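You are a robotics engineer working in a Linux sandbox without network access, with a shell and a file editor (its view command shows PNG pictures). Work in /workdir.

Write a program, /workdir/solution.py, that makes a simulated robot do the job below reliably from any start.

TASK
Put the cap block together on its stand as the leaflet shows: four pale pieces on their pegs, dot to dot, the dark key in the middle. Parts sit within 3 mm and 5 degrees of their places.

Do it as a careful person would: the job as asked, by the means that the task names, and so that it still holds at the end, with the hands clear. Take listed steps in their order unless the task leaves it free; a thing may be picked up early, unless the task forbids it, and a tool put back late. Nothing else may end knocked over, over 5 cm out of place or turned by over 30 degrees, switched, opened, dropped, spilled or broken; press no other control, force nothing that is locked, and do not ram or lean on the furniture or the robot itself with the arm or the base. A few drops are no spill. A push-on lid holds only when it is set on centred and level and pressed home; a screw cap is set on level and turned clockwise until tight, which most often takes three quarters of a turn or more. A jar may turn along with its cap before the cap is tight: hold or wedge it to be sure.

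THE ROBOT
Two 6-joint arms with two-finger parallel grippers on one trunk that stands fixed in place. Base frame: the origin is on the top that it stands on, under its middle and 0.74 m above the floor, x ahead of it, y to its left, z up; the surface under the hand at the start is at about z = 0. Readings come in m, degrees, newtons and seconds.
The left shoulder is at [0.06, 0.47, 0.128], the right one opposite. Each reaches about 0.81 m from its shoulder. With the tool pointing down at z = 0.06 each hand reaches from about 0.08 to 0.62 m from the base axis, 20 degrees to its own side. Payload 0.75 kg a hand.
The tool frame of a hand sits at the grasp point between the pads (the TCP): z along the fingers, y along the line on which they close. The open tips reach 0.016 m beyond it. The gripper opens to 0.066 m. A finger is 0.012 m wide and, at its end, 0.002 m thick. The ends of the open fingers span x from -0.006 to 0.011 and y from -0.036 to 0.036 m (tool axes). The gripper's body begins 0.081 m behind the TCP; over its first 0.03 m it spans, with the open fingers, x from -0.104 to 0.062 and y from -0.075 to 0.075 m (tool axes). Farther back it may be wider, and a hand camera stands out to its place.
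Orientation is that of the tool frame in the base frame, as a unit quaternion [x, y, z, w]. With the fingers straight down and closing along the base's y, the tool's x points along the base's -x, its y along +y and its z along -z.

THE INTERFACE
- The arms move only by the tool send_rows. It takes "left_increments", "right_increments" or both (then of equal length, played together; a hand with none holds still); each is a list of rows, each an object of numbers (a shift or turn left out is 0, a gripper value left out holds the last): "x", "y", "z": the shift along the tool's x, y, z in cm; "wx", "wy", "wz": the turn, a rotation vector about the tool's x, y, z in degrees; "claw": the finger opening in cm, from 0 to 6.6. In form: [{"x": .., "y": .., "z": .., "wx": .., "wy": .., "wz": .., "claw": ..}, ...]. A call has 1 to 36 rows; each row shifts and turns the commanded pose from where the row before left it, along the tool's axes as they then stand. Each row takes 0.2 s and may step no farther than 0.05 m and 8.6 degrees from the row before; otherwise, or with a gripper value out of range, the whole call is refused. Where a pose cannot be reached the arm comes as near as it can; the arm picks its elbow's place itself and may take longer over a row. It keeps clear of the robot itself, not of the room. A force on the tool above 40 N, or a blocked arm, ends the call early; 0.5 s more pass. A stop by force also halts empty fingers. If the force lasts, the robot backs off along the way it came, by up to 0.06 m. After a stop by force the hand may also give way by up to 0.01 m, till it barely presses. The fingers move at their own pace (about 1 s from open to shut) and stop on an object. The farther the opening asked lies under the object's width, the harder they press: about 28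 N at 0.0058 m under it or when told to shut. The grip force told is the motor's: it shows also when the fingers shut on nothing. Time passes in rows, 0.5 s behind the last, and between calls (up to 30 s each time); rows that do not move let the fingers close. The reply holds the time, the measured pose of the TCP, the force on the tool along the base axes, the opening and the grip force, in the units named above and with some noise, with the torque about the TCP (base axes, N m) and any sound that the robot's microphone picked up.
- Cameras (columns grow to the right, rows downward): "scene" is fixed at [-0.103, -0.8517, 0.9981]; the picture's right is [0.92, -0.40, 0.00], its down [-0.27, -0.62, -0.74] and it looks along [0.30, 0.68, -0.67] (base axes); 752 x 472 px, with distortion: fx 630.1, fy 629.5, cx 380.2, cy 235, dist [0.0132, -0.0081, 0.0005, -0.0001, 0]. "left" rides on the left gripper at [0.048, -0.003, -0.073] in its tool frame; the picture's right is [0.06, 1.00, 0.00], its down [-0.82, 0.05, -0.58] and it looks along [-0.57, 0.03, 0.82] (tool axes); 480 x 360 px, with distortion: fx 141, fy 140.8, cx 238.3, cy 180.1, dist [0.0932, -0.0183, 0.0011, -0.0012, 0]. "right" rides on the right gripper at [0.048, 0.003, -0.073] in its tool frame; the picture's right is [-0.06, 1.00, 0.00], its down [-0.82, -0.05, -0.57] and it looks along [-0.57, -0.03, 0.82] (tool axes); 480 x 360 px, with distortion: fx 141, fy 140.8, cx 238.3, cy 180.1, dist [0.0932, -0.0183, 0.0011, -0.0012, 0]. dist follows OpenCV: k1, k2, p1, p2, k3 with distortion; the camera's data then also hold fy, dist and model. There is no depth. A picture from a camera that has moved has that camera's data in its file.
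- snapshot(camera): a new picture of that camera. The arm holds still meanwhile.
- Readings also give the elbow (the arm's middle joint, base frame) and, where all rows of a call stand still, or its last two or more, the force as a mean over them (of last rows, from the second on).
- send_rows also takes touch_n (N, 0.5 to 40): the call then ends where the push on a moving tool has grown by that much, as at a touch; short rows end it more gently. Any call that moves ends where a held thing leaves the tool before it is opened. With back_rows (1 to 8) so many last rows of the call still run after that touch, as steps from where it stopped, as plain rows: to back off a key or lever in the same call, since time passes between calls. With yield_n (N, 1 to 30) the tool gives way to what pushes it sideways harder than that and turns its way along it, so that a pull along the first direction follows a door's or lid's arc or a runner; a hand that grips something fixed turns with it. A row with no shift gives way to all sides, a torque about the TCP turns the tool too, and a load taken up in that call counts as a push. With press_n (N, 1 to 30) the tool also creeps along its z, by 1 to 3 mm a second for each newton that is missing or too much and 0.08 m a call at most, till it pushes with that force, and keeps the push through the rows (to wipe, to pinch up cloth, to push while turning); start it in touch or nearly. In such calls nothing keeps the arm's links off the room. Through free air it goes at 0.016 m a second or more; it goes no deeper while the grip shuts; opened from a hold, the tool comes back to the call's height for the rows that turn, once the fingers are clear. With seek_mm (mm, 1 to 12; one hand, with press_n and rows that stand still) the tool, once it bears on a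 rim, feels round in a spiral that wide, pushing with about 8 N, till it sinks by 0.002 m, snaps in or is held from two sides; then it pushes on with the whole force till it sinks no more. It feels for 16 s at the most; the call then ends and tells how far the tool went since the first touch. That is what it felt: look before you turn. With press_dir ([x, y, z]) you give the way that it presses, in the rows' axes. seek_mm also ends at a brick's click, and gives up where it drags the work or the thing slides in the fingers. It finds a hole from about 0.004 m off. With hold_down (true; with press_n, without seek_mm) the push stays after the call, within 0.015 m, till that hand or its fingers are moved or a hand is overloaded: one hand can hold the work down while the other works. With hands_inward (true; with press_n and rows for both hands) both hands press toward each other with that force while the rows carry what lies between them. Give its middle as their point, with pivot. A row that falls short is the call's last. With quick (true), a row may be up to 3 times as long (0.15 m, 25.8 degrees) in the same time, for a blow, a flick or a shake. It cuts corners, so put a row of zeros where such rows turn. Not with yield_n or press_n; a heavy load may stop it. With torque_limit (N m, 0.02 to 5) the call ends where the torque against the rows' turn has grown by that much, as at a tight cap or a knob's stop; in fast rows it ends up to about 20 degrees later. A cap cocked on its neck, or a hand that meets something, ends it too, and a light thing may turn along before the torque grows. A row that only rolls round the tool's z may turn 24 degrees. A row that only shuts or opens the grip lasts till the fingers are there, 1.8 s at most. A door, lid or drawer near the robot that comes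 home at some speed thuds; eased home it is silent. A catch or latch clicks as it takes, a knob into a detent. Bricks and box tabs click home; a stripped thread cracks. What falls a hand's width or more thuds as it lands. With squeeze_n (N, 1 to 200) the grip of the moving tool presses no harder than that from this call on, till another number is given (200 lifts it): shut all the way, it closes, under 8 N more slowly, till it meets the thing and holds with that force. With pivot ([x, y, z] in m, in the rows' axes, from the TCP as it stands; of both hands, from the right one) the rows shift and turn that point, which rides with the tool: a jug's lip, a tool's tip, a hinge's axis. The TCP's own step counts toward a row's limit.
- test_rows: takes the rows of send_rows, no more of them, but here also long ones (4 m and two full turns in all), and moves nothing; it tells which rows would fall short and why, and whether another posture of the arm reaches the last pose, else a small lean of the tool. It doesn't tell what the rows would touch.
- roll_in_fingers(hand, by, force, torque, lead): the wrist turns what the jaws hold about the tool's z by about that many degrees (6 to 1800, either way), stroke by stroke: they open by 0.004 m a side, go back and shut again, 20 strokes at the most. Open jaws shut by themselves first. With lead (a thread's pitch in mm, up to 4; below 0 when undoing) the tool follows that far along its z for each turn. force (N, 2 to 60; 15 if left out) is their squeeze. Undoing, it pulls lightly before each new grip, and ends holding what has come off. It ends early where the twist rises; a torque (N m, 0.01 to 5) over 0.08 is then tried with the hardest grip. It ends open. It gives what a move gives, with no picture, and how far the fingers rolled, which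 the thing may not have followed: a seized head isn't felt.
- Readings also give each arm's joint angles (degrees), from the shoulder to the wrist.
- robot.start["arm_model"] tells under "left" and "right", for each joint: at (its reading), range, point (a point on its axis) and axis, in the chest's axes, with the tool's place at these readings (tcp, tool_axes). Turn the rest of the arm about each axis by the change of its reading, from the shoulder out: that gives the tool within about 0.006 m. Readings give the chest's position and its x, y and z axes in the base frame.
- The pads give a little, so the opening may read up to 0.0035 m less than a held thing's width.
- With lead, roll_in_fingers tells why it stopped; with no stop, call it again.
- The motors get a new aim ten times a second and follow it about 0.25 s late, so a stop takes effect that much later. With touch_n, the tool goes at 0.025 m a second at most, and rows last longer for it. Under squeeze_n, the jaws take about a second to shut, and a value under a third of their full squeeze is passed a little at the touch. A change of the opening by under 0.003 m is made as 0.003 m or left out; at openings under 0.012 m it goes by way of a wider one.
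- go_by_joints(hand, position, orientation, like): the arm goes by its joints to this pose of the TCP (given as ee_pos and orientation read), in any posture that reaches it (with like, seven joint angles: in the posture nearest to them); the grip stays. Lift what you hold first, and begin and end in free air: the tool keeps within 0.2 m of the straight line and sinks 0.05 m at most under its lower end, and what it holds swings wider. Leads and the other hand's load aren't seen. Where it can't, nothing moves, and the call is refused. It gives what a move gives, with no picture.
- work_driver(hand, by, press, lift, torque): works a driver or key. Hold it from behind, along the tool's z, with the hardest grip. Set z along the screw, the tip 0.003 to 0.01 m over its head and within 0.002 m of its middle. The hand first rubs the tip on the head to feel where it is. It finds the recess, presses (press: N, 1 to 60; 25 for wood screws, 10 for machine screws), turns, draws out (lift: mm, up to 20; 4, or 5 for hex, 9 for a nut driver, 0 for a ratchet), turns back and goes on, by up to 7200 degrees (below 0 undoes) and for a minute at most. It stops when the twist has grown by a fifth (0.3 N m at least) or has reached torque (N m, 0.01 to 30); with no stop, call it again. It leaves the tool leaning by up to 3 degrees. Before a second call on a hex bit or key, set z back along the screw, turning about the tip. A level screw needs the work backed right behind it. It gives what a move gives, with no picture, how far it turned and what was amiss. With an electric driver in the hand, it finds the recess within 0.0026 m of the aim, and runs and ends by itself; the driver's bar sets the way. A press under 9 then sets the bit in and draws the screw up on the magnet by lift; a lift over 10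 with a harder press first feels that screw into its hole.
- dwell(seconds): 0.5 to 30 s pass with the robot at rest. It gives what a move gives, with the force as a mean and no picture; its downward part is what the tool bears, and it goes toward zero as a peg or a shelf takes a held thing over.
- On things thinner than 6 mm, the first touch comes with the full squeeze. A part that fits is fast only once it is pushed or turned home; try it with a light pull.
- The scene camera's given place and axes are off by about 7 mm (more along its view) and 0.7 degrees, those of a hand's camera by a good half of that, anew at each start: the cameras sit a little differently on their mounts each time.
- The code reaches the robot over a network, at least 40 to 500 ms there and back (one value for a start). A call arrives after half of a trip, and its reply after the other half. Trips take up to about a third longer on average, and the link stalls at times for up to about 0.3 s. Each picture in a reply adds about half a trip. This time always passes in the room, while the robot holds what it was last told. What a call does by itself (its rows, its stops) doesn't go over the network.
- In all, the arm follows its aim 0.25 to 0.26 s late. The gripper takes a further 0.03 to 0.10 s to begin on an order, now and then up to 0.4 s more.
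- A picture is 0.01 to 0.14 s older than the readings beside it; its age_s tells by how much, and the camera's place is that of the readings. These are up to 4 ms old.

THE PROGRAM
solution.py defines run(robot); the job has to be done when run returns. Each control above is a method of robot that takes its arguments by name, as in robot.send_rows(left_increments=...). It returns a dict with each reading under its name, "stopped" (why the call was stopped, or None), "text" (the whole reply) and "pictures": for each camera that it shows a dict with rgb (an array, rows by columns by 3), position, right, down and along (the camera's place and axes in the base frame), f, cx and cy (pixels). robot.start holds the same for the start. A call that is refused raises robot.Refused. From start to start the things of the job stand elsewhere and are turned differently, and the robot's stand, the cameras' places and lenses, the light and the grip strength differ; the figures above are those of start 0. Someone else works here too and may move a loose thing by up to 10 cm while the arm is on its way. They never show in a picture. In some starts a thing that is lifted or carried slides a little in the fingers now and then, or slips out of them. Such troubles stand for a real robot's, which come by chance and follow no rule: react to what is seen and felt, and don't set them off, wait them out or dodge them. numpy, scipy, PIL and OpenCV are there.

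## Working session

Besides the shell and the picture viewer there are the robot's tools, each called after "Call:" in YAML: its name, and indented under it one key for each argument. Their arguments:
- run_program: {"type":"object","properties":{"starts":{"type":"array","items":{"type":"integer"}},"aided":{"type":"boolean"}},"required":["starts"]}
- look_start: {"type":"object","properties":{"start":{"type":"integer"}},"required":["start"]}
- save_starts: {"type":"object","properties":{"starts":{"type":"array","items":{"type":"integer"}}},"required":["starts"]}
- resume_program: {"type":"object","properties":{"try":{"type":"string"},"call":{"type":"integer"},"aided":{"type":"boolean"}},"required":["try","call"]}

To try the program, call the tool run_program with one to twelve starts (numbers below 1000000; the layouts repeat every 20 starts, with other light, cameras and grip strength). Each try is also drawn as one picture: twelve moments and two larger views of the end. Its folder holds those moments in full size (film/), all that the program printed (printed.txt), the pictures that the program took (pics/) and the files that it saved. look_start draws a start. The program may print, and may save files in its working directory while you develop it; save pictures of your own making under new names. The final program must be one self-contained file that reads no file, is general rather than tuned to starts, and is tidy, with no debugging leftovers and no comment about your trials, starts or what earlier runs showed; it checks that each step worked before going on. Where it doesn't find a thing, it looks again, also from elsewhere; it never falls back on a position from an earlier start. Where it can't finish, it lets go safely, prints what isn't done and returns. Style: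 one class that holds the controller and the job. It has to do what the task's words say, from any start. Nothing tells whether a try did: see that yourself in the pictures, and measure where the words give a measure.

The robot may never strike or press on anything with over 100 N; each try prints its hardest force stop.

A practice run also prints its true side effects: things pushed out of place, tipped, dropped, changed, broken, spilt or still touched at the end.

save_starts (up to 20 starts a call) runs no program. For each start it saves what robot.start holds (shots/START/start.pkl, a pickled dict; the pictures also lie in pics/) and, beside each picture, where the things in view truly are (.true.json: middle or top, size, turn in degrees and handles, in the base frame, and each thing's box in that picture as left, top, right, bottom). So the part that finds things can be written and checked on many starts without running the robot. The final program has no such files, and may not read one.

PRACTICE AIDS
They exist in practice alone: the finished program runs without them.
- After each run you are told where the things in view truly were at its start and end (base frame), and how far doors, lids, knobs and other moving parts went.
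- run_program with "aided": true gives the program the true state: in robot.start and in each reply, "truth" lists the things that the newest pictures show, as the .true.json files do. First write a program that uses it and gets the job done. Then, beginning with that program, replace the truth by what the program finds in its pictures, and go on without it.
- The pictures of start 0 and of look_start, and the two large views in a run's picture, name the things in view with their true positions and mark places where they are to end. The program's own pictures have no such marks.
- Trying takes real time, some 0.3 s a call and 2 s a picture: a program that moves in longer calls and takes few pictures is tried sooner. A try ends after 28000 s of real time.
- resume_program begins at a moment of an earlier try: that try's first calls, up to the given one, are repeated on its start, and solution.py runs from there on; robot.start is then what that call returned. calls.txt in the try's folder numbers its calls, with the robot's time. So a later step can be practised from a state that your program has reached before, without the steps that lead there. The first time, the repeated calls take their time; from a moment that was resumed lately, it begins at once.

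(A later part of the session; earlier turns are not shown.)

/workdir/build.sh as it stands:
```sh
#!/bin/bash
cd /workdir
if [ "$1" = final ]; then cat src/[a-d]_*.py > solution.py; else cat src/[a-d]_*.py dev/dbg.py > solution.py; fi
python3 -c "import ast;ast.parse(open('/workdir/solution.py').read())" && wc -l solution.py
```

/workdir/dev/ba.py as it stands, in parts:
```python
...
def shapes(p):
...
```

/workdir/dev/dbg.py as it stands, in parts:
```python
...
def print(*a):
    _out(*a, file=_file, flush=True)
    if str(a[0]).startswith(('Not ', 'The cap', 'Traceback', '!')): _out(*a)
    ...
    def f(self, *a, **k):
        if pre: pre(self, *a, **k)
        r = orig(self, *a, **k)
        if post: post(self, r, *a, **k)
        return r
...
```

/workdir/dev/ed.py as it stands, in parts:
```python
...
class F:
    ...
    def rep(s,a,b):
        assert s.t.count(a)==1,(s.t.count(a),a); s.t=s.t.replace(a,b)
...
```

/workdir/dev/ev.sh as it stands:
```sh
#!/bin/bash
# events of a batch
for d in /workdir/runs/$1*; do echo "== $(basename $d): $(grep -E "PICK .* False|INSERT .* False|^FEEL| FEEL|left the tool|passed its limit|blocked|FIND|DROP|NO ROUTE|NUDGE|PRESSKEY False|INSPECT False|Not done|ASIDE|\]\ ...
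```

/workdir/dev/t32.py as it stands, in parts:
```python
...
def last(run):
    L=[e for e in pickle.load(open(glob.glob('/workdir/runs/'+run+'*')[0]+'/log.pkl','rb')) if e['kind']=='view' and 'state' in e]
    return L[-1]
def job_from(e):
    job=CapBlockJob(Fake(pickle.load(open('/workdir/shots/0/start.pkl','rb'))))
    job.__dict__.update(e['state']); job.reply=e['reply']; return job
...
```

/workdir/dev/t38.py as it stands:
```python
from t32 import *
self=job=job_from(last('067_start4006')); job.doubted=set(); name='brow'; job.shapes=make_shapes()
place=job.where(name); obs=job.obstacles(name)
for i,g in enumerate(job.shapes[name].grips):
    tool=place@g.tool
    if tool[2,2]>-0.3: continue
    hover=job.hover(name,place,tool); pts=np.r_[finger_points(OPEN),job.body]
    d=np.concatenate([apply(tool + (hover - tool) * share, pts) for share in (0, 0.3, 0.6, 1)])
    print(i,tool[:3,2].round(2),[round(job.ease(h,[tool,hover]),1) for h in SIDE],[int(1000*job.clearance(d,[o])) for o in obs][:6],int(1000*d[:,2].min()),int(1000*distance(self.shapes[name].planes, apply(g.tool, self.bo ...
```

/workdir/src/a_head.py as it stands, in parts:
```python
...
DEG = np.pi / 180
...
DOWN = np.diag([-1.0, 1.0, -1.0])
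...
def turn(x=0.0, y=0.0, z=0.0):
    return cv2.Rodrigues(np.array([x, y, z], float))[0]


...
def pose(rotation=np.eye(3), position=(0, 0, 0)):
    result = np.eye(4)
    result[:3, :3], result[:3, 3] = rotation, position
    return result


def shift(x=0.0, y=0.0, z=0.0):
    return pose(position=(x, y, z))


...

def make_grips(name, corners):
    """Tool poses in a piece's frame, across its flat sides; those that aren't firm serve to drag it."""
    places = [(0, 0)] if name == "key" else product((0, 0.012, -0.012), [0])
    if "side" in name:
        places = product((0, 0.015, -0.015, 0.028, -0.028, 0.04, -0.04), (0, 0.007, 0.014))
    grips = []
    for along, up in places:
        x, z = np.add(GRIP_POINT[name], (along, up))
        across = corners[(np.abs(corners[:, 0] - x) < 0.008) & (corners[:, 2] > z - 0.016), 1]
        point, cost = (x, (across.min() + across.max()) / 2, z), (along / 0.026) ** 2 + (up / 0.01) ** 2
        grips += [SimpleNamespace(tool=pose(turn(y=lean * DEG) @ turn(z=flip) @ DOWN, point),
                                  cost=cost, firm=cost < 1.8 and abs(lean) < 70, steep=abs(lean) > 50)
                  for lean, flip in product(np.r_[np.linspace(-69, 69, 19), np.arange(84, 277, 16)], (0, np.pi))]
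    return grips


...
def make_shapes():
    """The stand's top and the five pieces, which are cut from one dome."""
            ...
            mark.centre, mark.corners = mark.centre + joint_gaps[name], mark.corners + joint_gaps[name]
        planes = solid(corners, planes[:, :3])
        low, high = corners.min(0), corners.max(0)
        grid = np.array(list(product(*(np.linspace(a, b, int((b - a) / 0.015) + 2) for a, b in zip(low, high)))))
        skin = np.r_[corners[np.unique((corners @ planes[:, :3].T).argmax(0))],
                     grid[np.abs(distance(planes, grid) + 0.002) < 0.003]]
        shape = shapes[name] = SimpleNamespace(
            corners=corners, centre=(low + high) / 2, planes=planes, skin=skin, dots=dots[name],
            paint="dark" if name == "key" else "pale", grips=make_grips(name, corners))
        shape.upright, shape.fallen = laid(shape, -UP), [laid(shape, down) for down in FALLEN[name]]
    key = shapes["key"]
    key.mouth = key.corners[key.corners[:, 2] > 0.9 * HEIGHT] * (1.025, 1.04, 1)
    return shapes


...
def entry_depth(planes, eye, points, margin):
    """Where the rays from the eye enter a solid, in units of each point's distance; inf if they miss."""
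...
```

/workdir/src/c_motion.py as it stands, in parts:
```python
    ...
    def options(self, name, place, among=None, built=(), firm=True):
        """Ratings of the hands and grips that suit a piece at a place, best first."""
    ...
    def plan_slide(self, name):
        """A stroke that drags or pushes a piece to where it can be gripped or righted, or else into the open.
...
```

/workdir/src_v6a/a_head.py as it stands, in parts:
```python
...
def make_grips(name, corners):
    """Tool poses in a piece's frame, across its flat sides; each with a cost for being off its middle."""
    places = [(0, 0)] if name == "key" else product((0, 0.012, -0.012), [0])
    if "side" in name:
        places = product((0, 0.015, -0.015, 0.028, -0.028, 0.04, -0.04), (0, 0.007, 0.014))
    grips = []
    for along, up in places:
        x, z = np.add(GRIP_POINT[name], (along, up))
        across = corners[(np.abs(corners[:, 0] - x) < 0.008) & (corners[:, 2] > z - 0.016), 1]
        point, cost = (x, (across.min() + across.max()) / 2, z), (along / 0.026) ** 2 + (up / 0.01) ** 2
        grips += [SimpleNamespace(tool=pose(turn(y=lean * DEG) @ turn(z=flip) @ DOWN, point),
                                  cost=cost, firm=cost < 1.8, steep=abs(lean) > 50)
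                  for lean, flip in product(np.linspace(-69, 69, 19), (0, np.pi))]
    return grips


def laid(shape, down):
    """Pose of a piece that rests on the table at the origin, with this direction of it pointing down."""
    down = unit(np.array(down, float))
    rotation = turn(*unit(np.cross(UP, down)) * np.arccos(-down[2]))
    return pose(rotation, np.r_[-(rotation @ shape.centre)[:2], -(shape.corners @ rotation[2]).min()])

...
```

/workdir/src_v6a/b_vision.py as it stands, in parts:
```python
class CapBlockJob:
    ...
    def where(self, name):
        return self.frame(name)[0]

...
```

```bash
cd /workdir/dev; export OMP_NUM_THREADS=1; sed -i 's/for o in obs\]\[:6\]/for o in obs if job.clearance(d,[o])<0.06]/; s/if tool\[2,2\]>-0.3: continue/if tool[2,2]>-0.3 or i%64<38: continue/' t38.py; python3 t38.py; python3 - <<'E'
from t32 import *
self=job=job_from(last('067_start4006')); name='brow'; sh=job.shapes[name]
print(sh.corners.min(0),sh.corners.max(0))
E
```

```text
38 [ 0.01  0.32 -0.95] [np.float64(-0.5), np.float64(-0.4)] [-12, -12, -5] 13 38
39 [ 0.01  0.32 -0.95] [np.float64(-0.4), np.float64(-0.5)] [-11, 4, -6] 14 38
40 [-0.17  0.11 -0.98] [np.float64(-0.3), np.float64(-0.2)] [2, 6, -4] 15 38
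41 [-0.17  0.11 -0.98] [np.float64(-0.2), np.float64(-0.3)] [-2, 16, -4] 15 26
42 [-0.33 -0.11 -0.94] [np.float64(-0.5), np.float64(-0.9)] [25, 17, -3] 14 27
43 [-0.33 -0.11 -0.94] [np.float64(-0.4), np.float64(-1.1)] [15, 21, -3] 13 24
44 [-0.47 -0.33 -0.82] [np.float64(-0.7), -inf] [48, 16, 45, -3] 15 24
45 [-0.47 -0.33 -0.82] [np.float64(-0.7), -inf] [47, 19, -4] 13 24
46 [-0.57 -0.51 -0.64] [np.float64(-0.9), -inf] [51, 14, 37, -3] 16 22
47 [-0.57 -0.51 -0.64] [np.float64(-1.0), -inf] [55, 16, 47, -3] 14 22
48 [-0.63 -0.66 -0.41] [np.float64(-1.2), -inf] [50, 13, 7, -1] -21 26
49 [-0.63 -0.66 -0.41] [np.float64(-1.3), -inf] [54, 15, 7, -2] 5 26
102 [ 0.01  0.32 -0.95] [np.float64(-0.5), np.float64(-0.4)] [-12, -4, -2] 25 49
103 [ 0.01  0.32 -0.95] [np.float64(-0.4), np.float64(-0.5)] [-6, 6, -2] 26 50
104 [-0.17  0.11 -0.98] [np.float64(-0.3), np.float64(-0.2)] [5, 14, 0] 26 50
105 [-0.17  0.11 -0.98] [np.float64(-0.2), np.float64(-0.3)] [2, 17, 0] 26 37
106 [-0.33 -0.11 -0.94] [np.float64(-0.5), np.float64(-0.6)] [28, 16, 0] 26 38
107 [-0.33 -0.11 -0.94] [np.float64(-0.4), np.float64(-0.8)] [19, 19, 0] 25 30
108 [-0.47 -0.33 -0.82] [np.float64(-0.7), -inf] [43, 13, 52, 0] 27 31
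109 [-0.47 -0.33 -0.82] [np.float64(-0.7), -inf] [47, 16, 0] 25 31
110 [-0.57 -0.51 -0.64] [np.float64(-0.9), -inf] [43, 11, 35, 0] 28 28
111 [-0.57 -0.51 -0.64] [np.float64(-1.0), -inf] [47, 14, 52, -1] 26 28
112 [-0.63 -0.66 -0.41] [np.float64(-1.2), -inf] [40, 10, 16, -1] -9 30
113 [-0.63 -0.66 -0.41] [np.float64(-1.3), -inf] [44, 12, 16, -2] 17 30
166 [ 0.01  0.32 -0.95] [np.float64(-0.5), np.float64(-0.4)] [-11, -24, -9] 2 27
167 [ 0.01  0.32 -0.95] [np.float64(-0.4), np.float64(-0.5)] [-14, -2, -8] 3 26
168 [-0.17  0.11 -0.98] [np.float64(-0.3), np.float64(-0.2)] [0, -4, -7] 3 26
169 [-0.17  0.11 -0.98] [np.float64(-0.2), np.float64(-0.3)] [-7, 14, -8] 3 15
170 [-0.33 -0.11 -0.94] [np.float64(-0.5), -inf] [23, 16, -7] 3 17
171 [-0.33 -0.11 -0.94] [np.float64(-0.4), -inf] [11, 23, -7] 1 17
172 [-0.47 -0.33 -0.82] [np.float64(-0.7), -inf] [47, 18, 41, -6] 3 13
173 [-0.47 -0.33 -0.82] [np.float64(-0.7), -inf] [44, 21, -5] 1 13
174 [-0.57 -0.51 -0.64] [np.float64(-0.9), -inf] [59, 16, 35, -4] 5 18
175 [-0.57 -0.51 -0.64] [np.float64(-1.0), -inf] [19, 43, -4] 3 18
176 [-0.63 -0.66 -0.41] [np.float64(-1.2), -inf] [59, 15, -9, -3] -32 15
177 [-0.63 -0.66 -0.41] [np.float64(-1.3), -inf] [17, -9, -4] -5 23
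[-0.0966 -0.0246  0.    ] [-0.0182  0.0246  0.0868]
```

```bash
cd /workdir/src; export OMP_NUM_THREADS=1; PYTHONPATH=../dev python3 - <<'E'
from ed import F
with F('a_head.py') as f:
    f.rep('''                                  cost=cost, firm=cost < 1.8 and abs(lean) < 70, steep=abs(lean) > 50)
                  for lean, flip in product(np.r_[np.linspace(-69, 69, 19), np.arange(84, 277, 16)], (0, np.pi))]
    return grips
''','''                                  cost=cost, firm=cost < 1.8, steep=abs(lean) > 50)
                  for lean, flip in product(np.linspace(-69, 69, 19), (0, np.pi))]
    if "side" not in name:
        middle = (corners.min(0) + corners.max(0)) / 2
        for lean, flip in product(range(0, 360, 15), (0, np.pi)):
            afar = pose(turn(y=lean * DEG) @ turn(z=flip) @ DOWN, middle) @ shift(z=-0.1)
            surface = 0.1 * entry_depth(planes, afar[:3, 3], middle[None], 0)[0]
            grips.append(SimpleNamespace(tool=afar @ shift(z=surface + 0.002), cost=0.0, firm=False, steep=False))
    return grips
''')
    f.rep('def make_grips(name, corners):','def make_grips(name, corners, planes):')
    f.rep('grips=make_grips(name, corners))','grips=make_grips(name, corners, planes))')
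E
cd ..; ./build.sh; cd dev; cat > t38.py <<'E'
from t32 import *
self=job=job_from(last('067_start4006')); job.doubted=set(); name='brow'; job.shapes=make_shapes()
place=job.where(name)
o=job.options(name,place,firm=False); print(len(o))
for (h,i),r in list(o.items())[:10]: print(h,i,round(r,2),(place@job.shapes[name].grips[i].tool)[:3,2:].T.round(3).ravel())
p=job.plan_slide(name); print(p and (p.hand,p.opening,(place@p.tools[-1]-place@p.tools[0])[:3,3]))
E
python3 t38.py; grep -n "PLAN brow\|PICK brow\|slipped" ../runs/067_start4006/dbg.txt; grep -n -B3 "PLAN brow .*None" ../runs/067_start4006/dbg.txt | cut -c1-150 | head
```

```text
1704 solution.py
14
left 133 1.35 [-0.492 -0.365 -0.79   0.099  0.076  0.078]
left 132 1.35 [-0.492 -0.365 -0.79   0.099  0.076  0.078]
left 131 0.96 [-0.37  -0.169 -0.913  0.088  0.064  0.073]
left 130 0.92 [-0.37  -0.169 -0.913  0.088  0.064  0.073]
left 129 0.86 [-0.223  0.037 -0.974  0.081  0.056  0.07 ]
right 128 0.86 [-0.223  0.037 -0.974  0.081  0.056  0.07 ]
left 135 0.81 [-0.581 -0.535 -0.614  0.101  0.083  0.066]
left 134 0.77 [-0.581 -0.535 -0.614  0.101  0.083  0.066]
right 129 0.77 [-0.223  0.037 -0.974  0.081  0.056  0.07 ]
left 128 0.76 [-0.223  0.037 -0.974  0.081  0.056  0.07 ]
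('left', 0.066, array([0.02  , 0.0346, 0.    ]))
97:PLAN brow  [133.5  114.25  43.36] ('left', 'toolz', array([ 0.,  0., -1.]), 'toolx', array([ 1., -0.,  0.]), 'at', array([-55.,   0.,  47.]), False)
111:PICK brow True
115:The brow has slipped out of the fingers.
194:PLAN brow  [71.18 57.46 36.42] None
348:PLAN brow  [72.98 56.6  36.04] None
409:PLAN brow  [73.01 57.07 36.24] None
191-  refit key True 17 21
192-  keyev 50.5 -54
193- #109 see left {'st': '19/20', 'br': '88/88', 'ke': '17/21'} ['br', 'ke', 'st']  
194:PLAN brow  [71.18 57.46 36.42] None
--
345-  route 9 top 0.200 cpu 0.1
346-  #188 t677 drive l   at [-16.28 108.68 144.45] miss [ 0.69  1.21 -0.58] [0.38 0.02 0.18] F[-3. -5. -0.]  
347- #189 see left {'st': '55/61', 'br': '93/95', 'na': '40/41', 'gr': '45/47'} ['br', 'gr', 'na', 'st']  
348:PLAN brow  [72.98 56.6  36.04] None
--
```

```bash
cd /workdir/dev; export OMP_NUM_THREADS=1; cat resume.py; python3 resume.py 067_start4006 109
```

```text
# usage: resume.py RUN N [testfile]  -> writes solution.py that goes on from view N of that run
from off import *
import base64,subprocess
subprocess.run('/workdir/build.sh')
e=load_run(sys.argv[1])[int(sys.argv[2])]
st=e.get('state') or dict(value=e['after'][0],parent=e['after'][1],covariance=e['after'][2],joints=e['joints'],mount=e['mount'],doubted=e['doubted_after'],leaflet=e.get('leaflet'),working=e['camera'],sag={h:SAG for h in SIDE},heading={h:np.zeros(6) for h in SIDE},command={h:arm_frames(h,e['joints'][h]+SAG)[0] for h in SIDE})
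s=pickle.load(open('/workdir/shots/0/start.pkl','rb'))
s={k:v for k,v in s.items() if k!='text'}
s['pictures']={c:{k:v for k,v in p.items() if k!='rgb'} for c,p in s['pictures'].items()}
with open('/workdir/solution.py','a') as f:
    f.write("import base64\n_STATE,_START=pickle.loads(base64.b64decode(%r))\n"%base64.b64encode(pickle.dumps((st,s))))
    if len(sys.argv)>3: f.write(open(sys.argv[3]).read())
1704 solution.py
```

Call:
resume_program:
  try: "067_start4006"
  call: 109
  aided: true

```text
start 4006: the program ran to its end; ended at 730 s after 212 calls; force stops 0; side effects: none; picture: runs/068_start4006/film.png
truly, at the start (base frame, m): brow piece middle [0.132, 0.116, 0.044], turned -76.0 degrees; nape piece middle [0.14, -0.192, 0.043], turned -40.0 degrees; side piece middle [0.313, -0.252, 0.043], turned 32.0 degrees; side piece middle [0.31, 0.003, 0.043], turned -174.0 degrees; block key middle [0.285, 0.168, 0.044], turned -144.0 degrees; cap block leaflet middle [0.522, 0.058, 0.133], turned -96.0 degrees
truly, at the end (base frame, m): brow piece middle [0.128, -0.03, 0.094], turned -90.0 degrees; nape piece middle [0.242, -0.03, 0.093], turned -90.0 degrees; side piece middle [0.185, 0.023, 0.093], turned -90.0 degrees; side piece middle [0.184, -0.082, 0.093], turned -90.0 degrees; block key middle [0.184, -0.03, 0.094], turned -90.0 degrees
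! NUDGE brow [71.18 57.46 36.42] [ 0.97  0.2  -0.14]
! PLANPUSH brow ('left', 0.066, array([-0.5 , -0.36, -0.79]), array([97.51, 76.61, 78.01]), array([117.51, 111.25,  78.01]))
! NUDGE brow [89.75 89.06 35.56] [ 0.94  0.24 -0.25]
The cap block is together.
cpu 50
```

```bash
cd /workdir; dev/ev.sh 068; grep -n "NUDGE\|PLANPUSH\|PLAN \|found\|RIGHT" runs/068_start4006/dbg.txt | cut -c1-170 | head -30; grep -n "PICK black\|found black\|PLAN black\|refit black\|FIND" runs/067_start4016/dbg.txt | cut -c1-200
```

```text
== 068_start4006:  ! NUDGE brow [71.18 57.46 36.42] [ 0.97 0.2 -0.14]; FIND brow; ! NUDGE brow [89.75 89.06 35.56] [ 0.94 0.24 -0.25]; FIND brow; PICK key False;
1:PLAN brow  [71.18 57.46 36.42] None
2:! NUDGE brow [71.18 57.46 36.42] [ 0.97  0.2  -0.14]
3:! PLANPUSH brow ('left', 0.066, array([-0.5 , -0.36, -0.79]), array([97.51, 76.61, 78.01]), array([117.51, 111.25,  78.01]))
25:  found brow [89.59 88.78 36.16] [ 55.64 -90.54  24.31] up [ 0.94  0.24 -0.26] None free
36:PLAN brow  [89.75 89.06 35.56] None
37:! NUDGE brow [89.75 89.06 35.56] [ 0.94  0.24 -0.25]
61:  found brow [124.9  130.99  43.41] [-0.    0.   49.82] up [-0.  0.  1.] None 
73:PLAN brow  [124.92 131.01  43.38] ('left', 'toolz', array([ 0.,  0., -1.]), 'toolx', array([-1.,  0.,  0.]), 'at', array([-55.,   0.,  47.]), False)
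113:PLAN nape  [ 142.44 -195.54   42.95] ('right', 'toolz', array([ 0.,  0., -1.]), 'toolx', array([-1.,  0.,  0.]), 'at', array([53.,  0., 47.]), False)
166:PLAN green side  [ 314.75 -254.8    42.98] ('right', 'toolz', array([ 0.,  0., -1.]), 'toolx', array([ 1., -0.,  0.]), 'at', array([ 0.  , 51.32, 50.  ]), False)
203:PLAN black side  [343.91   4.15  42.87] ('right', 'toolz', array([ 0.,  0., -1.]), 'toolx', array([-1.,  0.,  0.]), 'at', array([  0.  , -51.32,  50.  ]), False)
240:PLAN key  [287.47 164.37  43.68] ('left', 'toolz', array([ 0.26,  0.  , -0.96]), 'toolx', array([-0.96,  0.  , -0.26]), 'at', array([ 0.,  0., 80.]), False)
272:PLAN key  [287.59 164.93  43.66] ('left', 'toolz', array([ 0.13,  0.  , -0.99]), 'toolx', array([-0.99,  0.  , -0.13]), 'at', array([ 0.,  0., 80.]), False)
3:  found black side [162.91 302.    42.98] [ -0.     0.   139.49] up [-0.  0.  1.] None 
6:FIND stand
60:FIND green side
211:  refit black side True 12 15
228:PLAN black side  [167.33 306.37  42.99] ('left', 'toolz', array([ 0.,  0., -1.]), 'toolx', array([ 1., -0.,  0.]), 'at', array([  0.  , -51.32,  50.  ]), (array([0.18, 0.04, 0.  ]), array([  -0., 
233:  refit black side False 0 138
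235:  found black side [ 697.63 -389.72   26.6 ] [-43.11 -98.12  98.88] up [ 0.01 -1.    0.01] None free
239:PICK black side False
240:PLAN black side  [ 697.63 -389.72   26.6 ] None
243:FIND black side
285:  found black side [ 67.5  286.22  42.98] [  0.   -0.  144.7] up [ 0. -0.  1.] None 
298:PLAN black side  [ 67.44 286.3   42.98] ('left', 'toolz', array([ 0.,  0., -1.]), 'toolx', array([-1.,  0.,  0.]), 'at', array([  0.  , -51.32,  50.  ]), (array([0.18, 0.04, 0.  ]), array([  -0., 
312:PICK black side True
323:PLAN black side  [141.45  79.62  42.98] ('right', 'toolz', array([ 0.,  0., -1.]), 'toolx', array([ 1., -0.,  0.]), 'at', array([  0.  , -51.32,  50.  ]), False)
339:  refit black side right 191 197
341:PICK black side True
```

View /workdir/runs/068_start4006/film.png

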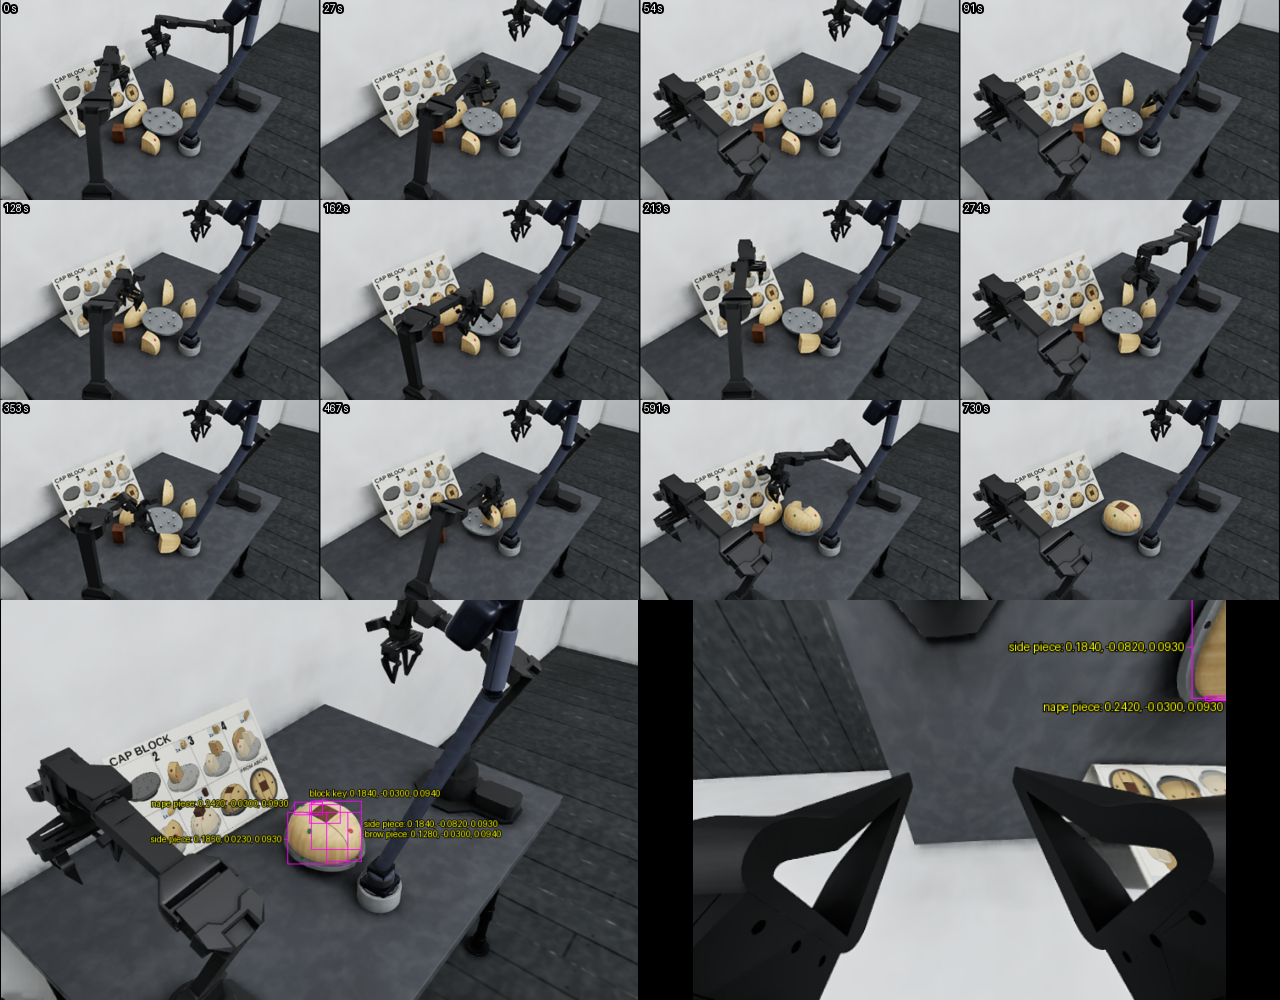

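```bash
cd /workdir; sed -n 226,244p runs/067_start4016/dbg.txt | cut -c1-200; cat src/b_vision.py | sed -n 150,364p
```

```text
 #138 see right {'st': '35/81', 'br': '16/20', 'na': '69/71', 'gr': '85/88', 'bl': '21/23'} ['bl', 'br', 'gr', 'na']  
LETGO green side blk [ 0.71  0.91 -0.16] [0.04 0.   0.05] misfit 1.25
PLAN black side  [167.33 306.37  42.99] ('left', 'toolz', array([ 0.,  0., -1.]), 'toolx', array([ 1., -0.,  0.]), 'at', array([  0.  , -51.32,  50.  ]), (array([0.18, 0.04, 0.  ]), array([  -0.,   -0
  route 26 top 0.300 cpu 0.3
  #140 t322 drive r   at [ 277.25 -470.18  305.62] miss [-2.75 -0.18  5.62] [-0.41 -0.85  0.03] F[2. 0. 2.]  
  route 14 top 0.289 cpu 0.2
  #142 t327 drive l   at [169.16 306.03 131.19] miss [2.02 0.27 1.23] [-0.61 -0.37  0.25] F[ 2. -3.  1.]  
  refit black side False 0 138
  refit key True 26 32
  found black side [ 697.63 -389.72   26.6 ] [-43.11 -98.12  98.88] up [ 0.01 -1.    0.01] None free
  keyev 189.3 -54
 #143 see left {'st': '0/4', 'bl': '0/137', 'ke': '26/32'} ['bl', 'ke']  
  #144 t333 drive l   at [166.4  305.59 128.64] miss [-0.73 -0.17 -1.33] [0.03 0.16 0.1 ] F[-0.  2. -2.]  
PICK black side False
PLAN black side  [ 697.63 -389.72   26.6 ] None
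! NUDGE black side [ 697.63 -389.72   26.6 ] [ 0.01 -1.    0.01]
! PLANPUSH black side None
FIND black side
  route 14 top 0.300 cpu 0.2
                inside = np.all((pixel > 2) & (pixel < np.array(view.covered.shape[::-1]) - 3))
                if inside and self.in_sight(view, name, apply(place, mark.centre[None]), pixel, False)[0]:
                    result.append((mark, pixel, mark.radius * view.f / centre[2]))
        return result

    def traced(self, name):
        """The corners whose outline shows: of the seated key, only its top with the dark joints round it."""
        shape = self.shapes[name]
        return shape.mouth if name == "key" and self.parent[name] == "stand" else shape.corners

    def match(self, view, name, limit):
        """Compares a thing's outline with the picture: misses in pixels, their noise and their gradients."""
        shape = self.shapes[name]
        (camera, camera_twists), (place, twists) = self.frame(view.camera + " camera"), self.frame(name)
        twists, local, mask = twists - camera_twists, invert(camera) @ place, view.masks[shape.paint]
        parts = [(self.traced(name), mask, True)]
        if limit <= 4:
            parts += [(mark.corners, 1 - mask, False) for mark, _, size in self.visible_dots(view, name) if size > 4]
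        result = SimpleNamespace(misses=[], noise=[], gradients=[], tested=0, hits=0, near=0, seen=0.0, reach=0.0)
        for corners, mask, on_outline in parts:
            line = outline(view, apply(local, corners))
            if line is None or not line.inside.any():
                continue
            points, depth = apply(camera, line.points), line.points[:, 2]
            usable = line.inside & self.in_sight(view, name, points, line.pixels, on_outline)
            if shape.paint == "dark":
                usable &= sample(view.balanced, line.pixels - 2 * line.outward)[:, 0].max(1) > 26
            if not usable.any():
                continue
            push = np.c_[line.normals, -(line.normals * line.rays).sum(1)] * (line.scale / depth)[:, None]
            push = push @ camera[:3, :3].T
            gradients = np.c_[np.cross(points, push), push] @ twists
            doubt = np.sqrt(((gradients[usable] @ self.covariance) * gradients[usable]).sum(1).mean())
            reach = min(limit, max(3.0, 3 * doubt))
            misses, found = find_edges(view, mask, line.pixels, line.outward, reach, on_outline and name != "stand")
            misses += 0.12 if shape.paint == "dark" else -0.1
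            found &= usable & (sample(view.covered, line.pixels + line.outward * misses[:, None])[:, 0]
                               <= sample(view.covered, line.pixels)[:, 0])
            noise = np.hypot(max(0.4, (reach - 2) / 3), 0.0002 * line.scale / depth)
            result.misses.append(misses[found])
            result.noise.append(noise[found])
            result.gradients.append(gradients[found])
            result.tested += usable.sum()
            result.hits += (found & (np.abs(misses) < 2.5 * noise)).sum()
            result.near += (found & (np.abs(misses) < 5 * noise)).sum()
            if on_outline:
                result.seen, result.reach = usable.mean(), reach
        result.share, result.agrees = result.hits / max(result.tested, 1), result.near > 0.6 * result.tested
        return result

    def fit(self, view, names, state=None):
        """Corrects the belief by a picture, from coarse to fine, and tells how well each thing matched."""
        values, identity = dict(self.value), np.eye(len(self.covariance))
        state = np.zeros(len(identity)) if state is None else state
        limit, fine_rounds, covariance = 40.0, 0, self.covariance
        while True:
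            self.correct(values, state)
            matches = {name: self.match(view, name, limit) for name in names}
            if fine_rounds == 2 or not any(m.misses for m in matches.values()):
                self.covariance = (covariance + covariance.T) / 2
                return matches
            misses, noise, gradients = (np.concatenate(sum((getattr(m, key) for m in matches.values()), []))
                                        for key in ("misses", "noise", "gradients"))
            wanted = misses + gradients @ state
            for _ in range(4):
                weighted = gradients.T / (noise ** 2 + (wanted - gradients @ state) ** 2)
                covariance = np.linalg.solve(identity + self.covariance @ weighted @ gradients, self.covariance)
                state = covariance @ weighted @ wanted
            fine_rounds += limit <= 3
            limit = max(3.0, 0.72 * max(m.reach for m in matches.values()))

    def fit_widely(self, view, names, tries):
        """Fits from several starting points within the uncertainty, until all the things match."""
        before, best = self.belief(), None
        for attempt in range(tries):
            state = self.random.multivariate_normal(np.zeros(len(before[2])), before[2], check_valid="ignore")
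            self.restore(before)
            matches = self.fit(view, names, state * (attempt > 0))
            hits, tested = (sum(getattr(m, key) for m in matches.values()) for key in ("hits", "tested"))
            if best is None or hits > best[0]:
                best = hits, self.belief(), matches
            if hits >= 0.7 * tested:
                break
        self.restore(best[1])
        return best[2]

    def guesses(self, view, name, stances):
        """Poses in these stances at which a thing would explain an unclaimed patch of its paint, best first."""
        shape, camera = self.shapes[name], self.where(view.camera + " camera")
        inward, unknown = invert(camera), view.covered.copy()
        for other in set(self.known()) - self.doubted - {name}:
            line = outline(view, apply(inward @ self.where(other), self.traced(other)))
            if line and (self.shapes[other].paint == shape.paint or self.parent[other] in SIDE):
                cv2.fillPoly(unknown, [np.int32(line.pixels + 2 * line.outward)], 1)
        image = np.where(unknown > 0, np.float32(0.5), view.masks[shape.paint])
        patches = cv2.morphologyEx(np.uint8(image == 1), cv2.MORPH_OPEN, np.ones((3, 3)))
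        _, _, boxes, middles = cv2.connectedComponentsWithStats(patches)

        def guess(pixel, stance):
            for _ in range(2):
                ray = camera[:3, :3] @ to_ray(view, pixel)
                x, y, _ = camera[:3, 3] + ray * (apply(stance, shape.centre)[2] - camera[2, 3]) / min(ray[2], -1e-6)
                place = shift(x, y) @ stance
                line = -0.1 < x < 0.7 and abs(y) < 0.6 and outline(view, apply(inward @ place, shape.corners))
                score, move = slide(image, line.pixels) if line else (0, 0)
                if score < 0.35:
                    return 0, None
                pixel = pixel + move
            return score, place

        found = []
        for pixel, stance in product(middles[1:][boxes[1:, 4] > 50], stances):
            scores, places = zip(*(guess(pixel, pose(turn(z=yaw * DEG)) @ stance) for yaw in range(0, 360, 15)))
            peaks = (scores > np.roll(scores, 1)) & (scores >= np.roll(scores, -1))
            found += [(scores[index], places[index]) for index in np.flatnonzero(peaks)]
        return [place for _, place in sorted(found, key=lambda item: -item[0])]

    def hypotheses(self, view, name):
        """Where a thing may be, as (parent, pose, variance, how odd that would be), the likeliest kinds first."""
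        shape, anyhow = self.shapes[name], spread(15, 15)
        upright = self.guesses(view, name, [shape.upright])
        yield from ((None, place, on_table(10, 12), 0.0) for place in upright[:8])
        if name == "stand" or name not in self.value or "stand" not in self.value:
            return
        stand = self.where("stand")
        if name in self.offered:
            yield "stand", pose(), spread(0.3, 0.5), 0.0
        fallen = self.guesses(view, name, shape.fallen)
        yield from ((None, place, on_table(10, 12) + spread(2, 1), 0.1) for place in fallen[:12])
        raised = self.guesses(view, name, [shift(z=STAND_TOP + 0.01) @ s for s in [shape.upright] + shape.fallen])
        raised = [place for place in raised if np.linalg.norm((apply(place, shape.centre) - stand[:3, 3])[:2]) < 0.13]
        stuck = [stand @ shift(z=height) for height in (PEG_TOP, 0.05, HEIGHT)]
        yield from ((None, place, anyhow, 0.3) for place in upright[:4] + fallen[:8] + raised[:6] + stuck)

    def search(self, view, name):
        """Looks for a thing all over the picture; the belief changes only if it is found."""
        before, best, lost = self.belief(), (0, None, 0), name in self.value
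        for parent, place, variance, oddity in self.hypotheses(view, name):
            if oddity and best[2] > 0.9:
                break
            self.assume(name, parent, place, variance)
            match = self.fit(view, [name])[name]
            right = [colour_name(sample(view.balanced, pixel)[0, 0]) == mark.colour
                     for mark, pixel, _ in self.visible_dots(view, name)]
            identified = np.mean(right) > 0.6 if right else lost or name == "key"
            shown = match.tested >= 30 if parent else match.seen > 0.45
            possible = parent or name == "stand" or self.room(name, self.where(name)) > -0.01 - 0.01 * self.raised(name)
            score = (3 * match.share - 2 - oddity) * match.tested
            if identified and shown and possible and match.share > 0.7 + oddity / 2 and score > best[0]:
                best = score, self.belief(), match.share * (oddity == 0)
            self.restore(before)
        if best[1]:
            self.restore(best[1])
            self.doubted.discard(name)
            self.key_evidence *= name != "key"
        return bool(best[1])

    def refit(self, view, name):
        """Fits a piece that matches poorly both as it was and as if shifted; tells whether either holds."""
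        before, held = self.belief(), self.parent[name] in SIDE
        best, belief = self.fit(view, [name])[name], self.belief()
        for scale in (1, 3) if held else (1,) if best.seen > 0.3 and not self.parent[name] else ():
            self.restore(before)
            self.loosen(name, spread(4 * scale, 4 * scale) if held else on_table(4, 5))
            shifted = self.fit_widely(view, [name], 8 if held else 1)[name]
            if shifted.share > max(best.share + 0.12, 0.65) and shifted.hits > best.hits:
                best, belief = shifted, self.belief()
            if best.share > 0.75:
                break
        agrees = best.agrees and (self.parent[name] or resting(self.value[name])
                                  or best.share > (0.66 if name == "key" else 0.75))
        self.restore(belief if agrees else before)
        return agrees

    def weigh_key(self, view):
        """Weighs which way round the key is, from the slight slope of its top."""
        before, place = self.belief(), self.value["key"]
        places, costs = (place, place @ about(self.shapes["key"].centre, np.pi * UP)), []
        for guess in places:
            self.assume("key", None, guess, on_table(1, 1))
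            match = self.fit(view, ["key"])["key"]
            costs.append(np.log1p((np.concatenate(match.misses + [[1.0]]) / 0.4) ** 2).mean() * match.tested)
            self.restore(before)
        self.key_evidence += costs[1] - costs[0]
        if self.key_evidence < 0:
            self.value["key"], self.key_evidence = places[1], -self.key_evidence

    def observe(self, camera):
        """Takes a picture and updates the belief; returns the things that it confirms."""
        view = self.view = self.take_view(camera)
        if camera in SIDE and self.held(camera):
            self.loosen(self.held(camera), spread(0.2, 0.2))
        before, names = self.belief(), [name for name in self.known() if name not in self.doubted]
        uncalibrated = camera in SIDE and np.diag(self.covariance)[SLOT[camera]].max() > (2 * DEG) ** 2
        matches = self.fit_widely(view, names, 12 if uncalibrated else 1)
        shown = [name for name in names if matches[name].tested >= 15]
        suspects = [name for name in shown if matches[name].share < (0.5 if name == "stand" else 0.85)]
        if suspects:
            self.restore(before)
            self.fit(view, [name for name in names if name not in suspects])
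        strays = [name for name in suspects if name == "stand" or not self.refit(view, name)]
        confirmed = set(shown) - set(strays)
        gone = [name for name in strays if camera in SIDE and not uncalibrated and name in PIECES
                and not self.parent[name] and matches[name].seen > (0.4 if resting(self.value[name]) else 0.7)]
        self.doubted |= {name for name in gone if gap(self.where(name), self.where(camera))[0] < 0.35}
        for name in THINGS:
            if (name in self.doubted or name in gone or name not in self.value) and self.search(view, name):
                confirmed.add(name)
        for name in confirmed & set(PIECES):
            place = self.where(name)
            if not (self.parent[name] or resting(place)) and tilt(place) < 3 * DEG and self.lowest(name) < 0.003:
                self.assume(name, None, stood(self.shapes[name], place), on_table(2, 2))
        if camera in SIDE and "key" in confirmed and resting(self.where("key")) and not self.parent["key"]:
            self.weigh_key(view)
        return confirmed
```

```bash
cd /workdir/dev; export OMP_NUM_THREADS=1; (timeout 560 python3 bench.py a 4,18,26,32,36,53,65,67,89,114,140,143,163,185,192 > ../v/b1.txt &  timeout 560 python3 bench.py a 195,336,346,347,394,413,414,444,487,504,506,544,553,560,562 > ../v/b2.txt; wait); cat ../v/b1.txt ../v/b2.txt
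```

```text
4 key [111.  29.] [-174.    9.] [-1.   0.   0.1] pi[111,99] grip 1
18 green side [121.  83.] [-114.  113.] [0. 1. 0.] pu[121,114] pu[91,122] right 7
26 green side [180. 121.] [ -5. 151.] [ 0.  -1.  -0.2] pu[127,151] right 14
32 nape [108. -42.] [-127.  -62.] [ 1.   0.  -0.1] pu[108,-73] grip 7
36 nape [ 76. -91.] [-159.  -11.] [ 1.   0.  -0.1] pi[76,-131] grip 0
53 brow [198. -29.] [-137.  -99.] [0. 1. 0.] pu[182,-2] right 13
65 brow [ 430. -133.] [145. -53.] [ 0. -1.  0.] pu[430,-194] pu[400,-202] right 19
67 green side [344. 132.] [109. 112.] [ 0.  -1.  -0.2] pu[366,110] pu[351,137] pu[366,110] pu[351,137] pu[366,110] pu[351,137] LOOP 23
89 black side [ 486. -138.] [ 151. -108.] [ 0.   1.  -0.2] pu[443,-181] pu[416,-197] right 7
114 black side [484. 145.] [149. 125.] [ 0.   1.  -0.2] STUCK 1
140 black side [ 455. -108.] [ 120. -128.] [ 0.   1.  -0.2] pu[412,-151] pu[382,-159] right 16
143 green side [489.  -3.] [154. -23.] [ 0.  -1.  -0.2] pu[489,-64] pu[465,-152] pu[443,-173] right 12
163 key [495.  48.] [160.  28.] [-1.   0.   0.1] pu[479,107] pi[409,177] grip 13
185 nape [108. -62.] [-177.   18.] [ 1.   0.  -0.1] pi[128,-28] right 0
192 black side [418.  51.] [183.  31.] [ 0.   1.  -0.2] pu[418,142] pu[410,172] right 4
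195 brow [496.  14.] [161.  94.] [ 0.9  0.  -0.4] pi[467,-14] grip 0
336 key [ 65. -89.] [-170.   -9.] [-1.   0.   0.1] pu[57,-119] pi[83,-215] grip 17
346 nape [ 45. -99.] [-140.  -69.] [0. 1. 0.] STUCK 10
347 green side [ 92. -92.] [-143. -112.] [0. 1. 0.] pu[92,-123] right 5
394 key [476.  87.] [141.  67.] [ 0. -1.  0.] pu[476,148] right 15
413 brow [502. 191.] [167. 121.] [ 0.9  0.  -0.4] pi[492,152] pi[492,112] pi[472,147] pi[492,112] pi[472,147] pi[492,112] LOOP 71
414 green side [481. 106.] [146.  86.] [0. 1. 0.] STUCK 1
444 key [419. 136.] [134. 116.] [ 0. -1.  0.] pu[419,267] right 26
487 black side [431.  54.] [196.  34.] [ 0.   1.  -0.2] pu[423,24] pu[423,-67] pu[401,-89] pu[393,-118] right 18
504 brow [ 345. -125.] [  60. -145.] [0. 1. 0.] pu[337,-155] pu[345,-185] pu[345,-154] pu[345,-185] pu[345,-154] pu[345,-185] LOOP 26
506 green side [173. 122.] [-12. 152.] [ 0.  -1.  -0.2] pu[94,168] pu[109,195] pu[140,195] right 24
544 green side [ 367. -143.] [  82. -163.] [ 0.  -1.  -0.2] pu[337,-196] right 12
553 black side [498. 165.] [163.  95.] [ 0.   1.  -0.2] pu[490,195] STUCK 4
560 green side [486. 127.] [151. 107.] [0. 1. 0.] pu[459,143] STUCK 6
562 black side [333. 201.] [148. 131.] [ 0. -1.  0.] pu[341,231] pu[341,200] pu[341,231] pu[341,200] pu[341,231] pu[341,200] LOOP 53
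```

```bash
cd /workdir; cat sab.sh; cat dev/sab.py 2>/dev/null | head -60; ./sab.sh
```

```text
#!/bin/bash
cd /workdir; ./build.sh; cat dev/sab.py >> solution.py

# ---- practice only: drop pieces on purpose to exercise the recovery ----
_send = CapBlockJob.send
def _sab(self, hand, rows, **options):
    if not hasattr(self, '_rng'):
        self._rng = np.random.default_rng(int(abs(self.robot.start['pictures']['scene']['position'][0]) * 1e6) + 7); self._drops = 0
    rng, name = self._rng, self.held(hand)
    moving = len(rows) > 9 and not options and self.opening(hand) > 0.03
    if name and moving and self._drops < MAXDROPS and rng.random() < PDROP.get(name, 0.2) and self.where(name)[2, 3] > 0.02:
        self._drops += 1
        k = int(rng.integers(1, len(rows) - 2))
        if rng.random() < PTIP:
            _send(self, hand, rows[:k]); self.command_joints(hand, self.joints[hand])
            if self.room(name, shift(z=0.02) @ self.where(name)) > 0.03:
                a = rng.uniform(0, 2 * np.pi); v = np.array([np.cos(a), np.sin(a), 0]) * 33 * DEG
                for s in (1, -1):
                    tool = shift(z=0.02) @ about(self.middle(name), s * v) @ self.where(hand)
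                    if reachable(self.solve(hand, tool)):
                        self._drops += 100; self.slide_to(hand, tool); self._drops -= 100; break
            _send(self, hand, [dict(claw=6.6), {}, {}])
        else:
            rows = [dict(r) for r in rows[:k + 2]]; rows[k]['claw'] = 6.6
            _send(self, hand, rows)
        print('! DROP', name, self.middle(name) * 1000, self.where(name)[2, :3])
        self.reply = dict(self.reply); self.command_joints(hand, self.joints[hand])
        return False
    return _send(self, hand, rows, **options)
CapBlockJob.send = _sab
def _truth(self, r, name):
    t = self.robot.snapshot(camera='scene').get('truth', []); self._n += 1; _LOG.append(dict(kind='view', n=self._n, camera='scene'))
    print('  FOUND', name, self.middle(name) * 1000, self.where(name)[2, :3], 'TRUTH', [(x['name'][:5], np.array(x['centre']) * 1000) for x in t if name.split()[-1] in x['name']])
_wrap('find', _truth)
MAXDROPS, PDROP, PTIP = 3, {"key": 0.5, "brow": 0.25, "nape": 0.25}, 0.6
1704 solution.py
```

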